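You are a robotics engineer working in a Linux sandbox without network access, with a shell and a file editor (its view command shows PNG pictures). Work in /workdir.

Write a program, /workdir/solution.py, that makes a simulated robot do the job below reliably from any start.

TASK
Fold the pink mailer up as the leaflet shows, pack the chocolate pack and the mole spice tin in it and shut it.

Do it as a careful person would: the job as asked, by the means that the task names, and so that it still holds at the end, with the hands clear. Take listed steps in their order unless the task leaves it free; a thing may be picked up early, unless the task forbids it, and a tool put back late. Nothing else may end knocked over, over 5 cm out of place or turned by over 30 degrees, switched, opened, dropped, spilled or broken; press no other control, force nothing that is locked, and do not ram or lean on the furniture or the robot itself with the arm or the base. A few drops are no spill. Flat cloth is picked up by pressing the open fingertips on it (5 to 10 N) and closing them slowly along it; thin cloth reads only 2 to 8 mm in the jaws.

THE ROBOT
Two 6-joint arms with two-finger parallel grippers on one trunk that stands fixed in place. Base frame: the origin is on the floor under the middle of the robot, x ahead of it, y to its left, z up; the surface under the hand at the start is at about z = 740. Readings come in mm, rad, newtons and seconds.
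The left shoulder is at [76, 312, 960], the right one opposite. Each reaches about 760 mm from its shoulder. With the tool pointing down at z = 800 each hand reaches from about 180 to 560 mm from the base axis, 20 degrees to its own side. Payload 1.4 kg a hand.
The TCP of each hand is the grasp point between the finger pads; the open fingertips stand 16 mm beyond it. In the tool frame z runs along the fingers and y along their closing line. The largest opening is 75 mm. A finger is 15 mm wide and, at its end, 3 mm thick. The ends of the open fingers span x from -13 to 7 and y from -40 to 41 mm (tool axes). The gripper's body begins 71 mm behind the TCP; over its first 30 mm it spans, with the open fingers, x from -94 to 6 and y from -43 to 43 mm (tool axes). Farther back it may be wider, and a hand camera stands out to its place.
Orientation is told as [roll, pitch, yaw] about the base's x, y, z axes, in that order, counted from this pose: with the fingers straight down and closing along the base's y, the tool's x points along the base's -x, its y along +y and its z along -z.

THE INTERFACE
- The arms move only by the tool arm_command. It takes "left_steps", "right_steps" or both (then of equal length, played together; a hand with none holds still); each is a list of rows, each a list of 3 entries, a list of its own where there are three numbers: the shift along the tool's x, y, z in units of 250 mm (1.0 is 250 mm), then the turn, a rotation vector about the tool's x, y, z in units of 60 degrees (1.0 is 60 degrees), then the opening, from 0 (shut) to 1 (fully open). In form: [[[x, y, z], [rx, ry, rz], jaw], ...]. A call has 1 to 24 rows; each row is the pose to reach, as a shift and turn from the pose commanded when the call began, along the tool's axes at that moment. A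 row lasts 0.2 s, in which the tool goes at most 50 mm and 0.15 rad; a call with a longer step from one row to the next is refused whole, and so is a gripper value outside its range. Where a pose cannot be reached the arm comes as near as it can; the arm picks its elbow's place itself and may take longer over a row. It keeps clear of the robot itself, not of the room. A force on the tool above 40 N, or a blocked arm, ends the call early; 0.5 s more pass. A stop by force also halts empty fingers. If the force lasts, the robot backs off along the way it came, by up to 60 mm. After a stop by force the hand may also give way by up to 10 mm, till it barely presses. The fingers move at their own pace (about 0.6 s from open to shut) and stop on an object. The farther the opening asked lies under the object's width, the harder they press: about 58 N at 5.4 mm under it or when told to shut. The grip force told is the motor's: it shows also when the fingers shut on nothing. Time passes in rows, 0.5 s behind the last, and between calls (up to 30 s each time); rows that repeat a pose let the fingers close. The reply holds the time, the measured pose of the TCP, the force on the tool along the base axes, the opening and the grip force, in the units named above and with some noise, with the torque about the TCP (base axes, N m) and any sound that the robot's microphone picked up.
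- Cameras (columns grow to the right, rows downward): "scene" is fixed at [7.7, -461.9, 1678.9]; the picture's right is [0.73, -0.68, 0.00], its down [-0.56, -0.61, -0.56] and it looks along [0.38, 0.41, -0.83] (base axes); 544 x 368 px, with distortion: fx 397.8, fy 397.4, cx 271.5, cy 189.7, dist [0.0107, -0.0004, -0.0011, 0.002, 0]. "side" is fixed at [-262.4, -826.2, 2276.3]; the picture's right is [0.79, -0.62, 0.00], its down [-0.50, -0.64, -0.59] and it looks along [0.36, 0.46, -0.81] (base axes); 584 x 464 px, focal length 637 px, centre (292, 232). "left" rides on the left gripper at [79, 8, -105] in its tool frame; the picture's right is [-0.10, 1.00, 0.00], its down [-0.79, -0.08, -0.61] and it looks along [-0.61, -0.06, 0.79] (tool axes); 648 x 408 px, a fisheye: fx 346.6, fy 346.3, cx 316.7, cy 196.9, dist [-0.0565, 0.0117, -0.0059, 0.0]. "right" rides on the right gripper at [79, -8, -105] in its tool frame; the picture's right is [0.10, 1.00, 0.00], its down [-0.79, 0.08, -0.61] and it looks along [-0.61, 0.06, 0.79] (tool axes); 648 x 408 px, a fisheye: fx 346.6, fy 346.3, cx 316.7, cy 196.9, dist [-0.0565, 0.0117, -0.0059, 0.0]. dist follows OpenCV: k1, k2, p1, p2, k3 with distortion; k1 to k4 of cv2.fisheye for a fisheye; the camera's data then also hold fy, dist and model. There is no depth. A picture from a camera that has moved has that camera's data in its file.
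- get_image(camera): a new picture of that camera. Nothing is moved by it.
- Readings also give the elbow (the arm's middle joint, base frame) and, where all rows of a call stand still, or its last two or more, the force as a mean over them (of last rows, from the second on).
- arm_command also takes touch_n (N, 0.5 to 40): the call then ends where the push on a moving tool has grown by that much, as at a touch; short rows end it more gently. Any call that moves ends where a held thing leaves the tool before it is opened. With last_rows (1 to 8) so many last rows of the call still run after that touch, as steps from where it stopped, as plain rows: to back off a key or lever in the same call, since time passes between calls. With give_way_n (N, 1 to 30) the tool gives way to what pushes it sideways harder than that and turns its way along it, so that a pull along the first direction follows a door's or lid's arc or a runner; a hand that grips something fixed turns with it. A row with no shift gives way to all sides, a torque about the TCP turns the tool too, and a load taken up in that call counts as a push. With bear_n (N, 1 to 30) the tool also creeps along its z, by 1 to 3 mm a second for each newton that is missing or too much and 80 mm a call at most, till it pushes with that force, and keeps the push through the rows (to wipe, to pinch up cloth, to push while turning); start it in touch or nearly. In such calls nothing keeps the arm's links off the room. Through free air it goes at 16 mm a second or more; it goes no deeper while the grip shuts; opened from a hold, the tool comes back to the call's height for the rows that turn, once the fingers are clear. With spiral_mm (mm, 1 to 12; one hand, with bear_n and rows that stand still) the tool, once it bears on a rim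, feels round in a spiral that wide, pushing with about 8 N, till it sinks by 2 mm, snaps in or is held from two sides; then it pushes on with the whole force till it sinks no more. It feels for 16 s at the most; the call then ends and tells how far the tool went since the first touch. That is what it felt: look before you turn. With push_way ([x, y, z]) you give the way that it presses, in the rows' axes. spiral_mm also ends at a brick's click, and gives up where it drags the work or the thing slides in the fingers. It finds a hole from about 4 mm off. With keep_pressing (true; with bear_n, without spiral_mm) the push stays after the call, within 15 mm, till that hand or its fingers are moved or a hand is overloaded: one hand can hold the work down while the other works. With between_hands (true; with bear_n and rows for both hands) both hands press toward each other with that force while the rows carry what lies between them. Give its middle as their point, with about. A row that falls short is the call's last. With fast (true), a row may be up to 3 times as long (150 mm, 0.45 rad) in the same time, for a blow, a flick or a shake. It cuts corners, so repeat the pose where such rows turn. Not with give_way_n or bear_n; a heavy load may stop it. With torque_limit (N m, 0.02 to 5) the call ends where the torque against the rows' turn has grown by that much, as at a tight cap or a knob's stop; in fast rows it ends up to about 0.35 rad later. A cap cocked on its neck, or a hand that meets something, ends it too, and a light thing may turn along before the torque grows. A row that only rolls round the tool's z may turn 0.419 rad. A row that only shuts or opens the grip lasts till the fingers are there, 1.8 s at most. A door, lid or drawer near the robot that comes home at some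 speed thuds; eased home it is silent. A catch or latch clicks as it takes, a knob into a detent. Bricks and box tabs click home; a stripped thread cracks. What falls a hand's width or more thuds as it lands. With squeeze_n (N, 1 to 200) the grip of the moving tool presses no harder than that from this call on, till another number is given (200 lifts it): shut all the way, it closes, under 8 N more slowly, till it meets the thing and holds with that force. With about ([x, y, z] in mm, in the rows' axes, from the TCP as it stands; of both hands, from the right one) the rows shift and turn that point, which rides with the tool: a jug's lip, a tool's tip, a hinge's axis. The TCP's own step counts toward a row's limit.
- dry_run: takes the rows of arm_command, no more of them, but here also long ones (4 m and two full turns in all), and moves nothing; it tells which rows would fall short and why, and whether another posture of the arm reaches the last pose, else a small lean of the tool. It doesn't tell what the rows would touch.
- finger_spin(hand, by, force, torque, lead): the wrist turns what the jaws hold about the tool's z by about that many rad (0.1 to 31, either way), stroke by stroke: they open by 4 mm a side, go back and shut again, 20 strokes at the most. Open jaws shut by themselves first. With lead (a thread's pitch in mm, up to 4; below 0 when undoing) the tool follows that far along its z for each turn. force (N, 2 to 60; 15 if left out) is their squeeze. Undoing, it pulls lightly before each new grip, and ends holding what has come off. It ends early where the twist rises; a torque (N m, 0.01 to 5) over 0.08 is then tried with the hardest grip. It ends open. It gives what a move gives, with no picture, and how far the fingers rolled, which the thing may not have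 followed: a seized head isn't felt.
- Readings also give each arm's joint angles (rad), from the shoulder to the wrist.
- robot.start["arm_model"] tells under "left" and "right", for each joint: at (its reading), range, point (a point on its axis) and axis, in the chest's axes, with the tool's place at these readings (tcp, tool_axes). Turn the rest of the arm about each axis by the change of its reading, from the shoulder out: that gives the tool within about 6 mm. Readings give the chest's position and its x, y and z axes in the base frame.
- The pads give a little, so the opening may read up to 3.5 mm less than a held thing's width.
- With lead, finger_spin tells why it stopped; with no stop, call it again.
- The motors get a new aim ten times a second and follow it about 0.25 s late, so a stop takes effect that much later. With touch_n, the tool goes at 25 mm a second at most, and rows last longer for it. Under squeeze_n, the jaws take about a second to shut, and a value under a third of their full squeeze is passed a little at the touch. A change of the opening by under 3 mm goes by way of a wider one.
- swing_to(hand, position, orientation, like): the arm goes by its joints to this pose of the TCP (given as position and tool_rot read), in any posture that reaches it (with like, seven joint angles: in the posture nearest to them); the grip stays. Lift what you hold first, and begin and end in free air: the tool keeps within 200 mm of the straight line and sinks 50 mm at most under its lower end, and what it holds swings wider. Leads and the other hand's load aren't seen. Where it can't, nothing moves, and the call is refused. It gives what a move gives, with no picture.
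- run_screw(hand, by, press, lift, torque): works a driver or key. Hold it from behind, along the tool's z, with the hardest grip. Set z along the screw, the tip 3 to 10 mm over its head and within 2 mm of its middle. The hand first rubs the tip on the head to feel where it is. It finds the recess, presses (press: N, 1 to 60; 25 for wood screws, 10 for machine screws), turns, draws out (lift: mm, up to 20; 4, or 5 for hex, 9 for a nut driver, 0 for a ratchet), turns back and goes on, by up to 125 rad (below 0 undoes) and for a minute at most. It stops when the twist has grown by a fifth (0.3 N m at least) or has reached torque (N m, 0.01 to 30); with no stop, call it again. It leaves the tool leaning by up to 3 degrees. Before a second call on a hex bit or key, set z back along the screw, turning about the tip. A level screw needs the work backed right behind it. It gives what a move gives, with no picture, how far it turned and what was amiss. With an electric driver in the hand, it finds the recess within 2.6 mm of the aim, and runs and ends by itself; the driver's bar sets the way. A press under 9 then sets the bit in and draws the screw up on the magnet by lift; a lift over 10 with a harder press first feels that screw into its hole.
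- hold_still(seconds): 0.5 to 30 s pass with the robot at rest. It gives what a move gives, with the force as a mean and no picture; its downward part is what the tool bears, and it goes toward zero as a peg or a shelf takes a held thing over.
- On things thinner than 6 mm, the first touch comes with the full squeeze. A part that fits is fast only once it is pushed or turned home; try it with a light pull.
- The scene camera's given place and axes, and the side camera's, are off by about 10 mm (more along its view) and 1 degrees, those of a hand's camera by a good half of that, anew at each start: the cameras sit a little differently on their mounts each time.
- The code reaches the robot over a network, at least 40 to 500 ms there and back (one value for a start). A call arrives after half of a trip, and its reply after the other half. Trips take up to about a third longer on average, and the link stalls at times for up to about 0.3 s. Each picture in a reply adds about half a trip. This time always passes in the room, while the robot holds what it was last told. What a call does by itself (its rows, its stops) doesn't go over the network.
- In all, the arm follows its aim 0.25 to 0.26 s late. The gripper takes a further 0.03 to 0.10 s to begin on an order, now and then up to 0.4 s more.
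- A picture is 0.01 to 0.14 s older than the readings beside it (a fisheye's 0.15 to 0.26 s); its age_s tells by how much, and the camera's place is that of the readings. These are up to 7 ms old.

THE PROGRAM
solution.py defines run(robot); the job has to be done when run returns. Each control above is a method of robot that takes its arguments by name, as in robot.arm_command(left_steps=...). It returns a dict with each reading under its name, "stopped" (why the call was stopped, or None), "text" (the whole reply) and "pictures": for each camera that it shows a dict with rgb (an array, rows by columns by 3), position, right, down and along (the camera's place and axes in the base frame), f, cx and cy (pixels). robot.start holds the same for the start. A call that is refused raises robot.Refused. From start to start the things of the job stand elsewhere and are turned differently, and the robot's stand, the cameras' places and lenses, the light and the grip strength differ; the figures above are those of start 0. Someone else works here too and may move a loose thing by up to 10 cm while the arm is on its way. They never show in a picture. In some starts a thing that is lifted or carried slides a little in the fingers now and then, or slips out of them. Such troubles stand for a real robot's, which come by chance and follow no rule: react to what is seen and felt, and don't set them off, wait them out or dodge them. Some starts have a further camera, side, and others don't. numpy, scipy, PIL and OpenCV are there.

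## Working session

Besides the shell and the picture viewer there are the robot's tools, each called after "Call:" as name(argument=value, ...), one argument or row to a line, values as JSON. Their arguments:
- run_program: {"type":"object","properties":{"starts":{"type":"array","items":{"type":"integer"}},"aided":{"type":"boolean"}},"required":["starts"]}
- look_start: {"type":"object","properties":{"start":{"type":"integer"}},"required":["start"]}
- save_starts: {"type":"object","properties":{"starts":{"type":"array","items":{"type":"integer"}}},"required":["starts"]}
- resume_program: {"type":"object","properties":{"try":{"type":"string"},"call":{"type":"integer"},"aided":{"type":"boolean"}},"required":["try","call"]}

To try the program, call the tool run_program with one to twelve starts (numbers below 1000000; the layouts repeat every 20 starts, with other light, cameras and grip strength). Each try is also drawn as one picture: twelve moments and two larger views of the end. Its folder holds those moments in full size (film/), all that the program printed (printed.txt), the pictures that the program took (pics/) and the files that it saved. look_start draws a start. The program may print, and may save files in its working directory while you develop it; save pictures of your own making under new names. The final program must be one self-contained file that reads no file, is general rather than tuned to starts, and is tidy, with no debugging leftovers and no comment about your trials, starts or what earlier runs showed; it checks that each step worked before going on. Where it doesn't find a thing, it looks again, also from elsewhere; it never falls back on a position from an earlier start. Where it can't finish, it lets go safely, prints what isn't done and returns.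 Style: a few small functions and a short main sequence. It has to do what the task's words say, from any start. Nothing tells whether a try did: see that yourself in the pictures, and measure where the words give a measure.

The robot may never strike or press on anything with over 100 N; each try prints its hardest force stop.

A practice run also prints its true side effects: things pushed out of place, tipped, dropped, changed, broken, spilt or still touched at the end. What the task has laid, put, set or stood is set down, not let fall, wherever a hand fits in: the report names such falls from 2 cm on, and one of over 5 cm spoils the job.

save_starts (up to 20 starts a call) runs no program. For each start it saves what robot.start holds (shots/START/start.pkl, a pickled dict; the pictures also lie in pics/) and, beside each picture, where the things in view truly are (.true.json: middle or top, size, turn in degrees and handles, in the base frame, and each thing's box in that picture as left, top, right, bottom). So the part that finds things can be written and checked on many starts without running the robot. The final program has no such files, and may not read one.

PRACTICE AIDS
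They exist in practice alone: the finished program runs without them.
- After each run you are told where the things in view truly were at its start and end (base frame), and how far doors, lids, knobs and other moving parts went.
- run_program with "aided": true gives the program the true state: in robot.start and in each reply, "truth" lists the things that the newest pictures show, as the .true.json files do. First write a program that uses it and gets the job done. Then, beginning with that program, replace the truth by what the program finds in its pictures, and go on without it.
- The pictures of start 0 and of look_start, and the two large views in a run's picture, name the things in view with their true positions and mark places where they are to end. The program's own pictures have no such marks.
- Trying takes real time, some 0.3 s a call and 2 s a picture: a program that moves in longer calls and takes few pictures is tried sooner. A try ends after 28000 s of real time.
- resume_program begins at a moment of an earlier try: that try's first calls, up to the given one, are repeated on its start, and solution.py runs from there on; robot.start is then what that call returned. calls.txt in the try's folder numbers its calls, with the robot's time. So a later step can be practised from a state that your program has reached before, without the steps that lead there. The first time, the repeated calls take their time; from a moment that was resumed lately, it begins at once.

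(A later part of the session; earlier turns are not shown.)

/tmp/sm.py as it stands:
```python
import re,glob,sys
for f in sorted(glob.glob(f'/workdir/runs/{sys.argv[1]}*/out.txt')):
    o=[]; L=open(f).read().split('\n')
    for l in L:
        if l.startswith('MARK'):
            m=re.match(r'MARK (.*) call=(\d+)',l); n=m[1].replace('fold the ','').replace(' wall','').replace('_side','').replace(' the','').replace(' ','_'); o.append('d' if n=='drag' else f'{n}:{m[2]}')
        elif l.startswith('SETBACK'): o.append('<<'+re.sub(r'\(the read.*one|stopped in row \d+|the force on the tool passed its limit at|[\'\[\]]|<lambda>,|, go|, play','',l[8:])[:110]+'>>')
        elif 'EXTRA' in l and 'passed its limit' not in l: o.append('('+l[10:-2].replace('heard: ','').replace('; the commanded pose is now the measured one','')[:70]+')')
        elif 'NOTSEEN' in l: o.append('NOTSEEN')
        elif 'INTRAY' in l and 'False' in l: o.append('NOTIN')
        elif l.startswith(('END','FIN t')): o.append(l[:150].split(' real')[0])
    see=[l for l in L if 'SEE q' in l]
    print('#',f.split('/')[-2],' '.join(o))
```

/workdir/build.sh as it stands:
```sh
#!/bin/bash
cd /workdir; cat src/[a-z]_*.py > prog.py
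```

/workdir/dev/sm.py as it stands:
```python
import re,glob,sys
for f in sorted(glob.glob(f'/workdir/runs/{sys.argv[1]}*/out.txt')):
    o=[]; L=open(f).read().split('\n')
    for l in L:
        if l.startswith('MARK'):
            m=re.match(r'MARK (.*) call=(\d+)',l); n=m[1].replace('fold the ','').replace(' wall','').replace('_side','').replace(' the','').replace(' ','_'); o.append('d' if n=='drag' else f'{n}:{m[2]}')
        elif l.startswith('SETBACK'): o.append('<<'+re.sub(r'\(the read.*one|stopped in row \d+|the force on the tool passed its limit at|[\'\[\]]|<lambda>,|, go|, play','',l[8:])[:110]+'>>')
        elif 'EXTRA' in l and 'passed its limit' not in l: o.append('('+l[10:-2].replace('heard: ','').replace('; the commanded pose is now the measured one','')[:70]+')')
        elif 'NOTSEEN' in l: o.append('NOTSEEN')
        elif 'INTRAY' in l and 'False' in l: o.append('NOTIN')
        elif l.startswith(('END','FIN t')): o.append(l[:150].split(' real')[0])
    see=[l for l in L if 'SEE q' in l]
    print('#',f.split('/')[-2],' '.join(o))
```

```bash
cd /workdir && python3 dev/sm.py 076 && wc -l src/*.py prog.py
```

```text
# 076_start100 park:32 park:48 d lift_back:105 d d back_up:140 d lift_front:168 front_up:192 << (right hand):  40 N  <lambda>, fold_front_wall, swing_front_wall, fold, go>> d front_up:215 d left_ears_in:240 right_ears_in:270 start:300 roll:312 (click) d seat:358 start:366 start:379 roll:391 (click) seat:415 d pack:430 (stopped in row 4 (left hand): the force on the tool changed by as much) pack:449 left_wing:466 d left_wing:492 right_wing:511 d flap:537 shut_lid:553 end:572 FIN t=1198
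# 076_start101 park:32 park:52 d lift_back:109 d back_up:137 d lift_front:165 front_up:188 d left_ears_in:214 right_ears_in:244 d start:281 roll:293 (click) d seat:344 start:352 roll:364 (click) seat:388 d pack:403 pack:420 left_wing:437 d right_wing:463 flap:482 shut_lid:497 end:515 FIN t=1126
# 076_start107 park:32 d d lift_back:96 d back_up:124 d lift_front:152 front_up:176 d left_ears_in:202 right_ears_in:232 start:262 roll:275 (click) d seat:329 start:337 roll:349 seat:381 (click) d pack:402 pack:419 left_wing:436 d left_wing:462 right_wing:481 d flap:507 shut_lid:522 end:541 FIN t=1024
# 076_start109 park:32 park:48 d d lift_back:113 d back_up:141 d lift_front:169 front_up:192 d left_ears_in:218 right_ears_in:248 start:278 roll:291 (click) d seat:337 start:345 roll:357 roll:389 (click) seat:411 d pack:427 pack:445 left_wing:462 d left_wing:488 right_wing:507 d flap:533 shut_lid:548 end:566 FIN t=1039
# 076_start111 park:32 park:48 d d d d lift_back:126 d back_up:154 d lift_front:182 front_up:205 d left_ears_in:231 right_ears_in:261 start:291 d roll:310 seat:351 start:359 roll:371 (click) d seat:402 d pack:417 pack:434 left_wing:451 right_wing:470 d flap:496 shut_lid:511 end:529 FIN t=946
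# 076_start112 park:32 d d lift_back:97 d back_up:125 d lift_front:153 front_up:176 d left_ears_in:202 right_ears_in:232 start:262 roll:274 (click) seat:318 start:326 d roll:345 (click) seat:369 d pack:384 pack:401 left_wing:418 right_wing:437 d flap:463 shut_lid:478 end:496 FIN t=979
# 076_start113 park:32 d d lift_back:96 d back_up:124 d lift_front:152 front_up:175 d left_ears_in:201 right_ears_in:231 d start:268 roll:280 d seat:328 start:336 start:348 roll:360 (click) d seat:391 d pack:406 pack:423 left_wing:441 right_wing:460 d flap:486 shut_lid:501 end:519 FIN t=1063
# 076_start114 park:32 park:51 d lift_back:109 d back_up:137 d lift_front:165 front_up:188 d left_ears_in:214 right_ears_in:244 d start:281 roll:293 (click) d seat:339 start:347 roll:360 (click) d seat:391 d pack:406 pack:423 left_wing:440 right_wing:459 d flap:485 shut_lid:501 end:520 FIN t=1088
# 076_start115 park:34 park:50 d d lift_back:114 d back_up:142 (right hand out of reach, approached as far as the arm can: row 4 (row ) <<a pose is out of reach <lambda>, fold_back_wall, hold, go, play>> (right hand out of reach, approached as far as the arm can: row 3 (row ) (right hand out of reach, approached as far as the arm can: row 2 (row ) (right hand out of reach, approached as far as the arm can: row 2 (row ) d back_up:161 d lift_front:189 front_up:212 (the right forearm leant on something, up to 5 N) d left_ears_in:238 right_ears_in:268 start:298 start:310 d roll:329 seat:370 start:378 roll:390 (click) seat:414 d pack:430 pack:451 left_wing:469 d left_wing:495 right_wing:514 d flap:540 shut_lid:555 end:573 FIN t=1230
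# 076_start116 park:32 park:49 d lift_back:106 d d back_up:141 d lift_front:169 front_up:192 d left_ears_in:218 right_ears_in:248 start:278 d roll:297 (click) seat:336 start:344 roll:356 (click) d seat:387 d pack:403 pack:421 left_wing:438 right_wing:457 d flap:483 shut_lid:498 end:516 FIN t=919
# 076_start117 park:32 d lift_back:89 d back_up:117 d lift_front:145 front_up:168 d left_ears_in:194 right_ears_in:224 start:254 roll:266 (click) d seat:312 start:320 roll:333 (click) seat:357 d pack:372 pack:391 left_wing:410 right_wing:429 d flap:455 shut_lid:470 end:489 FIN t=881
# 076_start118 park:32 park:48 d lift_back:107 d d back_up:143 d lift_front:171 front_up:194 d left_ears_in:220 right_ears_in:250 start:280 start:292 roll:304 (click) d seat:350 start:358 roll:371 (click) seat:395 d pack:411 pack:429 left_wing:446 d left_wing:472 right_wing:491 d right_wing:517 d flap:543 shut_lid:559 end:577 FIN t=1194
   351 src/a_core.py
   338 src/b_vision.py
   235 src/c_cell.py
   123 src/d_moves.py
   242 src/e_folds.py
   111 src/f_things.py
   126 src/z_main.py
  1526 prog.py
  3052 total
```

```bash
cd /workdir && ./build.sh; cat prog.py | sed -n 1,520p
```

```text
"""Folds the pink mailer, packs the chocolate pack and the spice tin in it and shuts it.

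Lengths are in mm, angles in degrees, forces in N. Moves are given in the box's frame: u runs
from the front wall to the lid, v to the left, z up from the table. The hand cameras first
calibrate the arms on the flat blank; after every step they measure the box's place and folds.
"""
import re
from collections import namedtuple

import cv2
import numpy as np
from numpy.linalg import inv, norm
from scipy.ndimage import map_coordinates
from scipy.optimize import least_squares
from scipy.spatial.transform import Rotation

U, V, Z = np.eye(3)
NONE = np.zeros(3)
TABLE = 740.0
CARD = 3.0


class Setback(Exception):
    """A move or a look went wrong; the step may be tried again."""


class Unfinished(Exception):
    """A step could not be done."""


# ---------------------------------------------------------------- geometry

def vec(*values):
    return np.array(values, float)


def cos(angle):
    return np.cos(np.radians(angle))


def sin(angle):
    return np.sin(np.radians(angle))


def unit(v):
    return v / (norm(v, axis=-1, keepdims=True) + 1e-9)


def rot(turn):
    return cv2.Rodrigues(np.radians(turn))[0]


def turn_of(R):
    return np.degrees(cv2.Rodrigues(R)[0].ravel())


def frame(p, R):
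    pose = np.eye(4)
    pose[:3, :3], pose[:3, 3] = R, p
    return pose


def shifted(x):
    return frame(x[:3], rot(x[3:]))


def shift_between(a, b):
    d = inv(a) @ b
    return np.r_[d[:3, 3], turn_of(d[:3, :3])]


def hinged(point, axis, angle):
    R = rot(axis * angle)
    return frame(point - R @ point, R)


def on_table(place):
    return frame((*place[:2], TABLE), rot(place[2] * Z))


def carried(pose, points):
    return points @ pose[:3, :3].T + pose[:3, 3]


FINGERS_DOWN = np.diag([-1.0, 1, -1])


def tool(heading, lean, roll=90, forward=0):
    """Fingers that lean from straight down toward a heading, and then toward +u by forward.
    They close sideways at roll 0 and one above the other at roll 90."""
    return rot(-forward * V) @ rot(heading * Z) @ rot(-lean * V) @ rot(roll * Z) @ FINGERS_DOWN


# ---------------------------------------------------------------- arms

JOINTS = [0, 1, 3, 4, 5, 6]
STIFFNESS = np.radians([200, 300, 400, 30, 20, 10])  # N m a degree
FLEX = vec(0, 0.05, 0, 0.75, 0.6, 0)  # degrees a N m that the readings do not show
MASSES = vec(0, 1.5, 1, 0.45, 0.4, 0.7)
ERROR_SPREAD = np.repeat([1.5, 8, 1.5, 2.5, 1], [6, 3, 3, 3, 3])  # joints, base, tool
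TIP = vec(3, 0, 17)


def read_pose(reply, name):
    roll, pitch, yaw = np.degrees(reply[name + "_tool_rot"])
    R = rot(yaw * Z) @ rot(pitch * V) @ rot(roll * U) @ FINGERS_DOWN
    return frame(reply[name + "_position"], R)


def told_camera(data):
    axes = np.transpose([data["right"], data["down"], data["along"]])
    return frame(data["position"], rot(turn_of(axes)))


class Arm:
    """An arm's kinematics as it is read, and the errors that lie between that and the truth."""

    def __init__(self, start, name):
        model, chest = start["arm_model"][name], vec(*start["chest position"])
        at, limits, points, axes = (np.array(model[key])[JOINTS] for key in ("at", "range", "point", "axis"))
        self.home, self.limits = np.degrees(at), np.degrees(limits).T
        self.points, self.axes = points + chest, unit(axes)
        R = FINGERS_DOWN @ rot(turn_of(FINGERS_DOWN @ np.transpose(model["tool_axes"])))
        self.home_pose = frame(chest + model["tcp"], R)
        self.told_mount = inv(read_pose(start, name)) @ told_camera(start["pictures"][name])
        self.mount = self.told_mount
        self.errors = np.zeros(18)

    def chain(self, q):
        """The tool's pose, and a point and the direction of every joint's axis."""
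        pose, points, axes = np.eye(4), [], []
        for point, axis, angle in zip(self.points, self.axes, q - self.home):
            points.append(carried(pose, point))
            axes.append(pose[:3, :3] @ axis)
            pose = pose @ hinged(point, axis, angle)
        return pose @ self.home_pose, np.array(points), np.array(axes)

    def solve(self, pose, q):
        for _ in range(40):
            now, points, axes = self.chain(q)
            miss = np.r_[(pose - now)[:3, 3] / 200, np.radians(turn_of(pose[:3, :3] @ now[:3, :3].T))]
            if norm(miss) < 1e-4:
                return q
            J = np.c_[np.cross(axes, now[:3, 3] - points) / 200, axes].T
            step = np.linalg.solve(J.T @ J + 1e-4 * np.eye(6), J.T @ miss)
            q = q + np.degrees(step) * min(1, 0.4 / np.abs(step).max())
        raise Setback("a pose is out of reach")

    def sag(self, q):
        pose, p, axes = self.chain(q)
        centres = np.array([p[0], (p[1] + p[2]) / 2, (p[2] + p[3]) / 2, p[4], p[5], carried(pose, vec(-44, 0, -110))])
        moments = [MASSES[j:] @ (centres[j:] - p[j]) for j in range(6)]
        return FLEX * 9.81e-3 * (np.cross(moments, -Z) * axes).sum(1)

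    def error_frames(self, errors):
        pivot = frame(self.points[0], np.eye(3))
        return pivot @ shifted(errors[6:12]) @ inv(pivot), shifted(errors[12:])

    def true_pose(self, q, errors=None, sag=None):
        errors = self.errors if errors is None else errors
        base, end = self.error_frames(errors)
        return base @ self.chain(q + errors[:6] + (self.sag(q) if sag is None else sag))[0] @ end

    def joints_for(self, pose, near):
        """The readings at which the tool truly stands at the pose."""
        base, end = self.error_frames(self.errors)
        q = self.solve(inv(base) @ pose @ inv(end), near + self.errors[:6]) - self.errors[:6]
        return q - self.sag(q - self.sag(q))

    def margin(self, q):
        return min((q - self.limits[0]).min(), (self.limits[1] - q).min())

    def lead_for(self, q, point, push):
        """How far the soft joints' aims must lead for a point of the tool to push like that."""
        pose, points, axes = self.chain(q)
        return np.cross(axes, carried(pose, point) - points) @ push / 1000 / STIFFNESS


Row = namedtuple("Row", "q jaw push point")
Aim = namedtuple("Aim", "p R jaw push")


class Hand:
    """A hand whose fingertip is steered in the box's frame. For the right hand that frame is
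    mirrored, so that the same numbers serve both sides."""

    def __init__(self, cell, name):
        self.cell, self.name = cell, name
        self.arm = Arm(cell.reply, name)
        self.mirror = np.diag([1.0, 1 if name == "left" else -1, 1, 1])
        self.sent = None  # the joint aims and the opening that were last commanded
        self.level = 0.0  # how much higher than it was seen this hand feels the table
        self.stay()

    def stay(self):
        """Drops all plans and corrections, and aims at where the hand is."""
        self.rows = []
        self.last = Row(self.joints(), np.clip(self.opening(), 0, 75), NONE, TIP)
        self.sent_trim = self.loosen().trim

    def halt(self):
        """Like stay, but keeps the grip."""
        jaw = self.last.jaw
        self.stay()
        self.last = self.last._replace(jaw=jaw)

    def loosen(self):
        self.bias = NONE
        self.finger = 0  # the fingertip that is steered: +1, -1, or 0 for their middle
        self.share = 0  # the part of the other hand's level push that this hand holds against
        return self.relax()

    @property
    def other(self):
        return self.cell.right if self is self.cell.left else self.cell.left

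    def opening(self):
        return self.cell.reply[self.name + "_opening"]

    def joints(self, pose=None):
        reply = self.cell.reply
        pose = read_pose(reply, self.name) if pose is None else pose
        return self.arm.solve(pose, np.degrees(reply[self.name + "_joint angles"])[JOINTS])

    def frame_at(self, place):
        return frame(self.level * Z, np.eye(3)) @ on_table(place) @ self.mirror

    def box_frame(self):
        return self.frame_at(self.cell.box.place)

    def placed(self, place, p, R):
        """A pose that is given from another place on the table, in the box's frame."""
        pose = inv(self.box_frame()) @ self.frame_at(place)
        return carried(pose, vec(*p)), pose[:3, :3] @ R

    def tip(self, jaw):
        return TIP + self.finger * jaw / 2 * V

    def local(self, q, jaw):
        pose = inv(self.box_frame()) @ self.arm.true_pose(q) @ self.mirror
        return carried(pose, self.tip(jaw)), pose[:3, :3]

    def joints_for(self, p, R, jaw, near):
        return self.arm.joints_for(self.box_frame() @ frame(p - R @ self.tip(jaw), R) @ self.mirror, near)

    def at(self):
        return self.local(self.joints(), self.opening())[0]

    def aim(self):
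        p, R = self.local(self.last.q, self.last.jaw)
        return Aim(p - self.bias, R, self.last.jaw, self.last.push @ self.box_frame()[:3, :3])

    def to(self, p=None, R=None, jaw=None, push=None, step=35, turn=7):
        """Plans a straight move in rows of at most step mm and turn degrees. The fingertip then
        pushes with push; what is left out stays as it is."""
        a = self.aim()
        b = Aim(*(old if new is None else np.array(new, float) for old, new in zip(a, (p, R, jaw, push))))
        swivel, effort = turn_of(a.R.T @ b.R), norm(b.push - a.push)
        count = int(max(norm(b.p - a.p) / step, norm(swivel) / turn + effort / 14, effort / 5)) + 1
        for t in np.linspace(0, 1, count + 1)[1:]:
            jaw = a.jaw + t * (b.jaw - a.jaw)
            q = self.joints_for(a.p + t * (b.p - a.p) + self.bias, a.R @ rot(t * swivel), jaw, self.last.q)
            if self.arm.margin(q) < -8:
                raise Setback("a pose is out of reach")
            push = self.box_frame()[:3, :3] @ (a.push + t * (b.push - a.push))
            self.last = Row(q, jaw, push, self.mirror[:3, :3] @ self.tip(jaw))
            self.rows.append(self.last)
        return self

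    def glide(self, p, R, jaw):
        """Plans a move through free air in which the joints turn evenly."""
        start, q = self.last, self.joints_for(vec(*p), R, jaw, self.arm.home)
        for t in np.linspace(0, 1, int(np.abs(q - start.q).max() / 5) + 2)[1:]:
            self.last = Row(start.q + t * (q - start.q), start.jaw + t * (jaw - start.jaw), NONE, TIP)
            self.rows.append(self.last)
        return self

    def by(self, shift, **options):
        return self.to(self.aim().p + shift, **options)

    def aside(self):
        return self.to(*self.placed((340, 0, 0), (-20, 290, 190), tool(-90, 10)), jaw=0)

    def wait(self, rows):
        self.rows += [self.last] * rows
        return self

    def go(self, chunk=None, **options):
        """Runs the planned moves; with chunk, so many rows at a time, correcting in between."""
        rows, self.rows = self.rows, []
        for i in range(0, len(rows), chunk or len(rows)):
            self.rows = rows[i:i + (chunk or len(rows))]
            self.last = self.rows[-1]
            self.cell.play(**options)
            if chunk:
                self.correct()
        return self

    def correct(self):
        """Leans the joints' aims against whatever keeps them from their goal."""
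        most = vec(12, 12, 9, 3, 3, 1.5) / STIFFNESS
        self.trim = np.clip(self.trim + 0.7 * (self.last.q - self.joints()), -most, most)

    def relax(self):
        self.trim = np.zeros(6)
        return self

    def shift_aim(self, shift):
        """Plans to keep the goal but to aim beside it from now on."""
        p = self.aim().p
        self.bias = self.bias + shift
        return self.to(p)

    def bear(self):
        """Plans to rise or sink by as much as the downward push is felt to be off."""
        excess = self.cell.reply[self.name + "_wrist_force"][2] + self.last.push[2] - 2
        return self.shift_aim(np.clip(excess / 4.5, -2.5, 2.5) * Z)

    def settle(self, p, within, step=3):
        """Goes to p in free air, against the joints' friction."""
        self.to(p, step=step).go()
        for _ in range(4):
            miss = p - self.at()
            miss *= np.abs(miss) > within
            if not miss.any():
                break
            self.shift_aim(np.clip(miss, -4, 4)).go()
        return self

    def set_down(self, p):
        """Sinks toward p till what the hand holds is felt to stand."""
        try:
            self.to(p, step=3).go(touch_n=12)
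        except Setback:
            self.halt()

    def commands(self, rows, others):
        """The joint aims and openings that make the rows come true."""
        for i, (row, other) in enumerate(zip(rows, others)):
            push = row.push - self.share * other.push * vec(1, 1, 0)
            trim = self.sent_trim + (self.trim - self.sent_trim) * min(1, (i + 1) / min(len(rows), 3))
            q = row.q + self.arm.lead_for(row.q, row.point, push) + trim
            yield np.r_[np.clip(q, self.arm.limits[0] + 1.5, self.arm.limits[1] - 1.5), row.jaw]
        self.sent_trim = self.trim

    def shift(self, a, b):
        return shift_between(self.arm.chain(a[:6])[0], self.arm.chain(b[:6])[0])

    def step_to(self, command):
        d = self.shift(self.sent, command)
        return [list(d[:3] / 250), list(d[3:] / 60), float(np.clip(command[6] / 75, 0, 1))]


# ---------------------------------------------------------------- the mailer

class Panel:
    """A panel of the flat blank. Its corners run anticlockwise; its first side is its crease."""

    def __init__(self, parent, corners):
        self.parent, self.corners = parent, np.array(corners, float)
        ends = np.c_[self.corners, np.full(len(corners), CARD / 2)]
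        self.pivot, self.axis = ends[0], unit(ends[1] - ends[0])
        points, ways = [], []
        for a, b in zip(ends, np.roll(ends, -1, 0)):
            count = int(norm(b - a) / 7) + 2
            points += list(np.linspace(a, b, count))
            ways += [unit(b - a)] * count
        self.points, self.ways = np.array(points), np.array(ways)

    def mirrored(self, parent, signs):
        return Panel(parent, np.roll(self.corners[::-1], 2, 0) * signs)

    def holds(self, point):
        return cv2.pointPolygonTest(self.corners.astype(np.float32), tuple(point[:2]), False) >= 0


def blank():
    ear = Panel("back", [(54.5, 85), (112, 85), (110, 108), (96, 132), (56, 132)])
    panels = {
        "base": Panel(None, [(-51.5, -88.2), (51.5, -88.2), (51.5, 88.2), (-51.5, 88.2)]),
        "front": Panel("base", [(-51.5, -85), (-51.5, 85), (-113.8, 85), (-113.8, -85)]),
        "back": Panel("base", [(51.5, 85), (51.5, -85), (114.7, -85), (114.7, 85)]),
        "lid": Panel("back", [(114.7, 76.7), (114.7, -76.7), (214.3, -76.7), (214.3, 76.7)]),
        "flap": Panel("lid", [(214.3, 72.4), (214.3, -72.4), (252, -72.4), (265, -66), (271.2, -53),
                              (271.2, 53), (265, 66), (252, 72.4)]),
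    }
    left = {
        "front ear": ear.mirrored("front", (-1, 1)),
        "back ear": ear,
        "wing": Panel("lid", [(117, 76.7), (208, 76.7), (188.6, 131), (159, 131), (141, 118), (129, 107), (120, 92)]),
        "outer": Panel("base", [(-52.8, 88.2), (52.8, 88.2), (52.8, 151.3), (-52.8, 151.3)]),
        "rim": Panel("left outer", [(-52.8, 151.3), (52.8, 151.3), (52.8, 158.1), (-52.8, 158.1)]),
        "inner": Panel("left rim", [(-48.6, 158.1), (48.6, 158.1), (45.6, 218.5), (-45.6, 218.5)]),
    }
    for name, panel in left.items():
        panels["left " + name] = panel
        panels["right " + name] = panel.mirrored(panel.parent.replace("left", "right"), (1, -1))
    for panel in panels.values():
        beyond = panel.points + 0.8 * np.cross(panel.ways, Z)
        panel.cut = np.array([not any(p.holds(point) for p in panels.values()) for point in beyond])
    return panels


PANELS = blank()
INDEX = {name: 3 + i for i, name in enumerate(PANELS)}
OWNER = np.concatenate([[i] * len(panel.points) for i, panel in enumerate(PANELS.values())])
POINTS, WAYS, CUT = (np.concatenate([getattr(p, key) for p in PANELS.values()]) for key in ("points", "ways", "cut"))


class Box:
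    """The mailer's place on the table (x, y, yaw) and the angle of every crease."""

    def __init__(self, state):
        self.state = np.array(state, float)
        self.place = self.state[:3]

    def __getitem__(self, name):
        return self.state[INDEX[name]]

    def folded(self, angles):
        box = Box(self.state)
        box.state[[INDEX[name] for name in angles]] = list(angles.values())
        return box

    def moved(self, place):
        return Box(np.r_[place, self.state[3:]])

    def frames(self):
        """Where each panel has gone from the flat blank, in the box's frame."""
        poses = {"base": np.eye(4)}
        for name, panel in list(PANELS.items())[1:]:
            poses[name] = poses[panel.parent] @ hinged(panel.pivot, panel.axis, self[name])
        return poses

    def seen_from(self, camera):
        """The outlines' points, their directions and half the card's thickness, in a camera's frame."""
        poses = (inv(camera) @ on_table(self.place) @ np.array(list(self.frames().values())))[OWNER]
        R = poses[:, :3, :3]
        points = np.einsum("nij,nj->ni", R, POINTS) + poses[:, :3, 3]
        return points, np.einsum("nij,nj->ni", R, WAYS), R[:, :, 2] * CARD / 2


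def flat_box(place):
    return Box(np.r_[place, np.zeros(len(PANELS))])


# ---------------------------------------------------------------- pictures

def sample(image, pixels, outside=0.0):
    return map_coordinates(image, [pixels[..., 1], pixels[..., 0]], order=1, cval=outside)


def disc(size):
    return cv2.getStructuringElement(cv2.MORPH_ELLIPSE, (size, size))


class Picture:
    """A picture from a hand's fisheye camera, split into pink card, cut edges and the rest."""

    def __init__(self, hand, data):
        self.hand, self.jaw = hand, hand.opening()
        self.q = hand.joints(told_camera(data) @ inv(hand.arm.told_mount))
        self.focus, self.centre, self.dist = vec(data["f"], data["fy"]), vec(data["cx"], data["cy"]), data["dist"]
        self.rgb = cv2.GaussianBlur(data["rgb"].astype(np.float32), (0, 0), 0.7)
        self.locate()
        self.table = self.table_colour()
        tint = self.table / self.table.mean()
        self.colour = self.rgb / tint
        g = self.colour[..., 1]
        r, b = (np.where(self.rgb[..., i] > 250, np.maximum(self.colour[..., i], g), self.colour[..., i]) for i in (0, 2))
        total = r + g + b + 30
        room = np.clip(255 / tint[0] - g, 0, None) + np.clip(255 / tint[2] - g, 0, 0.035 * g)
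        self.magenta = (r - 2 * g + b) * np.clip(0.13 * total / (room + 0.5), 1, 12)  # over-exposed card is paler
        self.pink = np.clip(self.magenta / (0.11 * total), 0, 1)
        dark = total < (0.2 + 0.35 * self.own_gripper()) * self.table.sum() + 30
        white = (room < 3) | (self.rgb[..., 1] > 245)
        hidden = (dark | white | (r - 2 * g + b > 0.3 * total)).astype(np.uint8)
        self.clear = 1.0 - cv2.dilate(cv2.morphologyEx(hidden, cv2.MORPH_OPEN, disc(9)), disc(5)).astype(np.float32)
        filled = cv2.morphologyEx(self.pink, cv2.MORPH_CLOSE, disc(11))
        self.face_gain = (filled - 0.5) * self.clear
        self.cut_gain = (0.2 * filled + 2 * (filled - self.pink)) * self.clear

    def locate(self):
        self.pose = self.hand.arm.true_pose(self.q) @ self.hand.arm.mount

    def own_gripper(self):
        """Marks where the camera may see its own gripper."""
        mask, y = np.zeros(self.rgb.shape[:2], np.uint8), self.jaw / 2
        half = np.array([(7, y + 3, 17), (7, y + 8, -13), (7, y + 25, -53), (7, 65, -55), (7, 65, -105)])
        corners = carried(inv(self.hand.arm.mount), np.r_[half, half[::-1] * (1, -1, 1)])
        cv2.fillPoly(mask, [np.int32(self.project(corners))], 1)
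        return cv2.dilate(mask, np.ones((31, 31)))

    def table_colour(self):
        """The grey table as this camera shows it, from the least pink of the bright pixels that look at it."""
        pixels = np.mgrid[4:self.rgb.shape[1]:8, 4:self.rgb.shape[0]:8].reshape(2, -1).T
        x, y = self.on_plane(pixels, TABLE).T
        colours = self.rgb[pixels[:, 1], pixels[:, 0]]
        colours = colours[(np.abs(x - 440) < 190) & (np.abs(y - 35) < 290) & (colours.min(1) > 85) & (colours.max(1) < 245)]
        if len(colours) < 60:
            return np.full(3, 150, np.float32)
        magenta = colours @ vec(1, -2, 1) / colours.mean(1)
        return np.median(colours[np.abs(magenta - np.quantile(magenta, 0.12, method="nearest")) < 0.05], 0)

    def stretch(self, angle):
        return 1 + np.polyval([*self.dist[::-1], 0], np.minimum(angle, 1.2) ** 2)

    def project(self, points):
        side = np.hypot(points[..., 0], points[..., 1]) + 1e-9
        angle = np.arctan2(side, points[..., 2])
        return points[..., :2] * (angle * self.stretch(angle) / side)[..., None] * self.focus + self.centre

    def on_plane(self, pixels, z):
        """Where pixels look at a level plane."""
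        flat = (pixels - self.centre) / self.focus
        angle = radius = norm(flat, axis=1)
        for _ in range(6):
            angle = radius / self.stretch(angle)
        rays = np.c_[unit(flat) * np.sin(angle)[:, None], np.cos(angle)] @ self.pose[:3, :3].T
        return self.pose[:2, 3] + rays[:, :2] * (z - self.pose[2, 3]) / np.minimum(rays[:, 2:], -1e-3)
```

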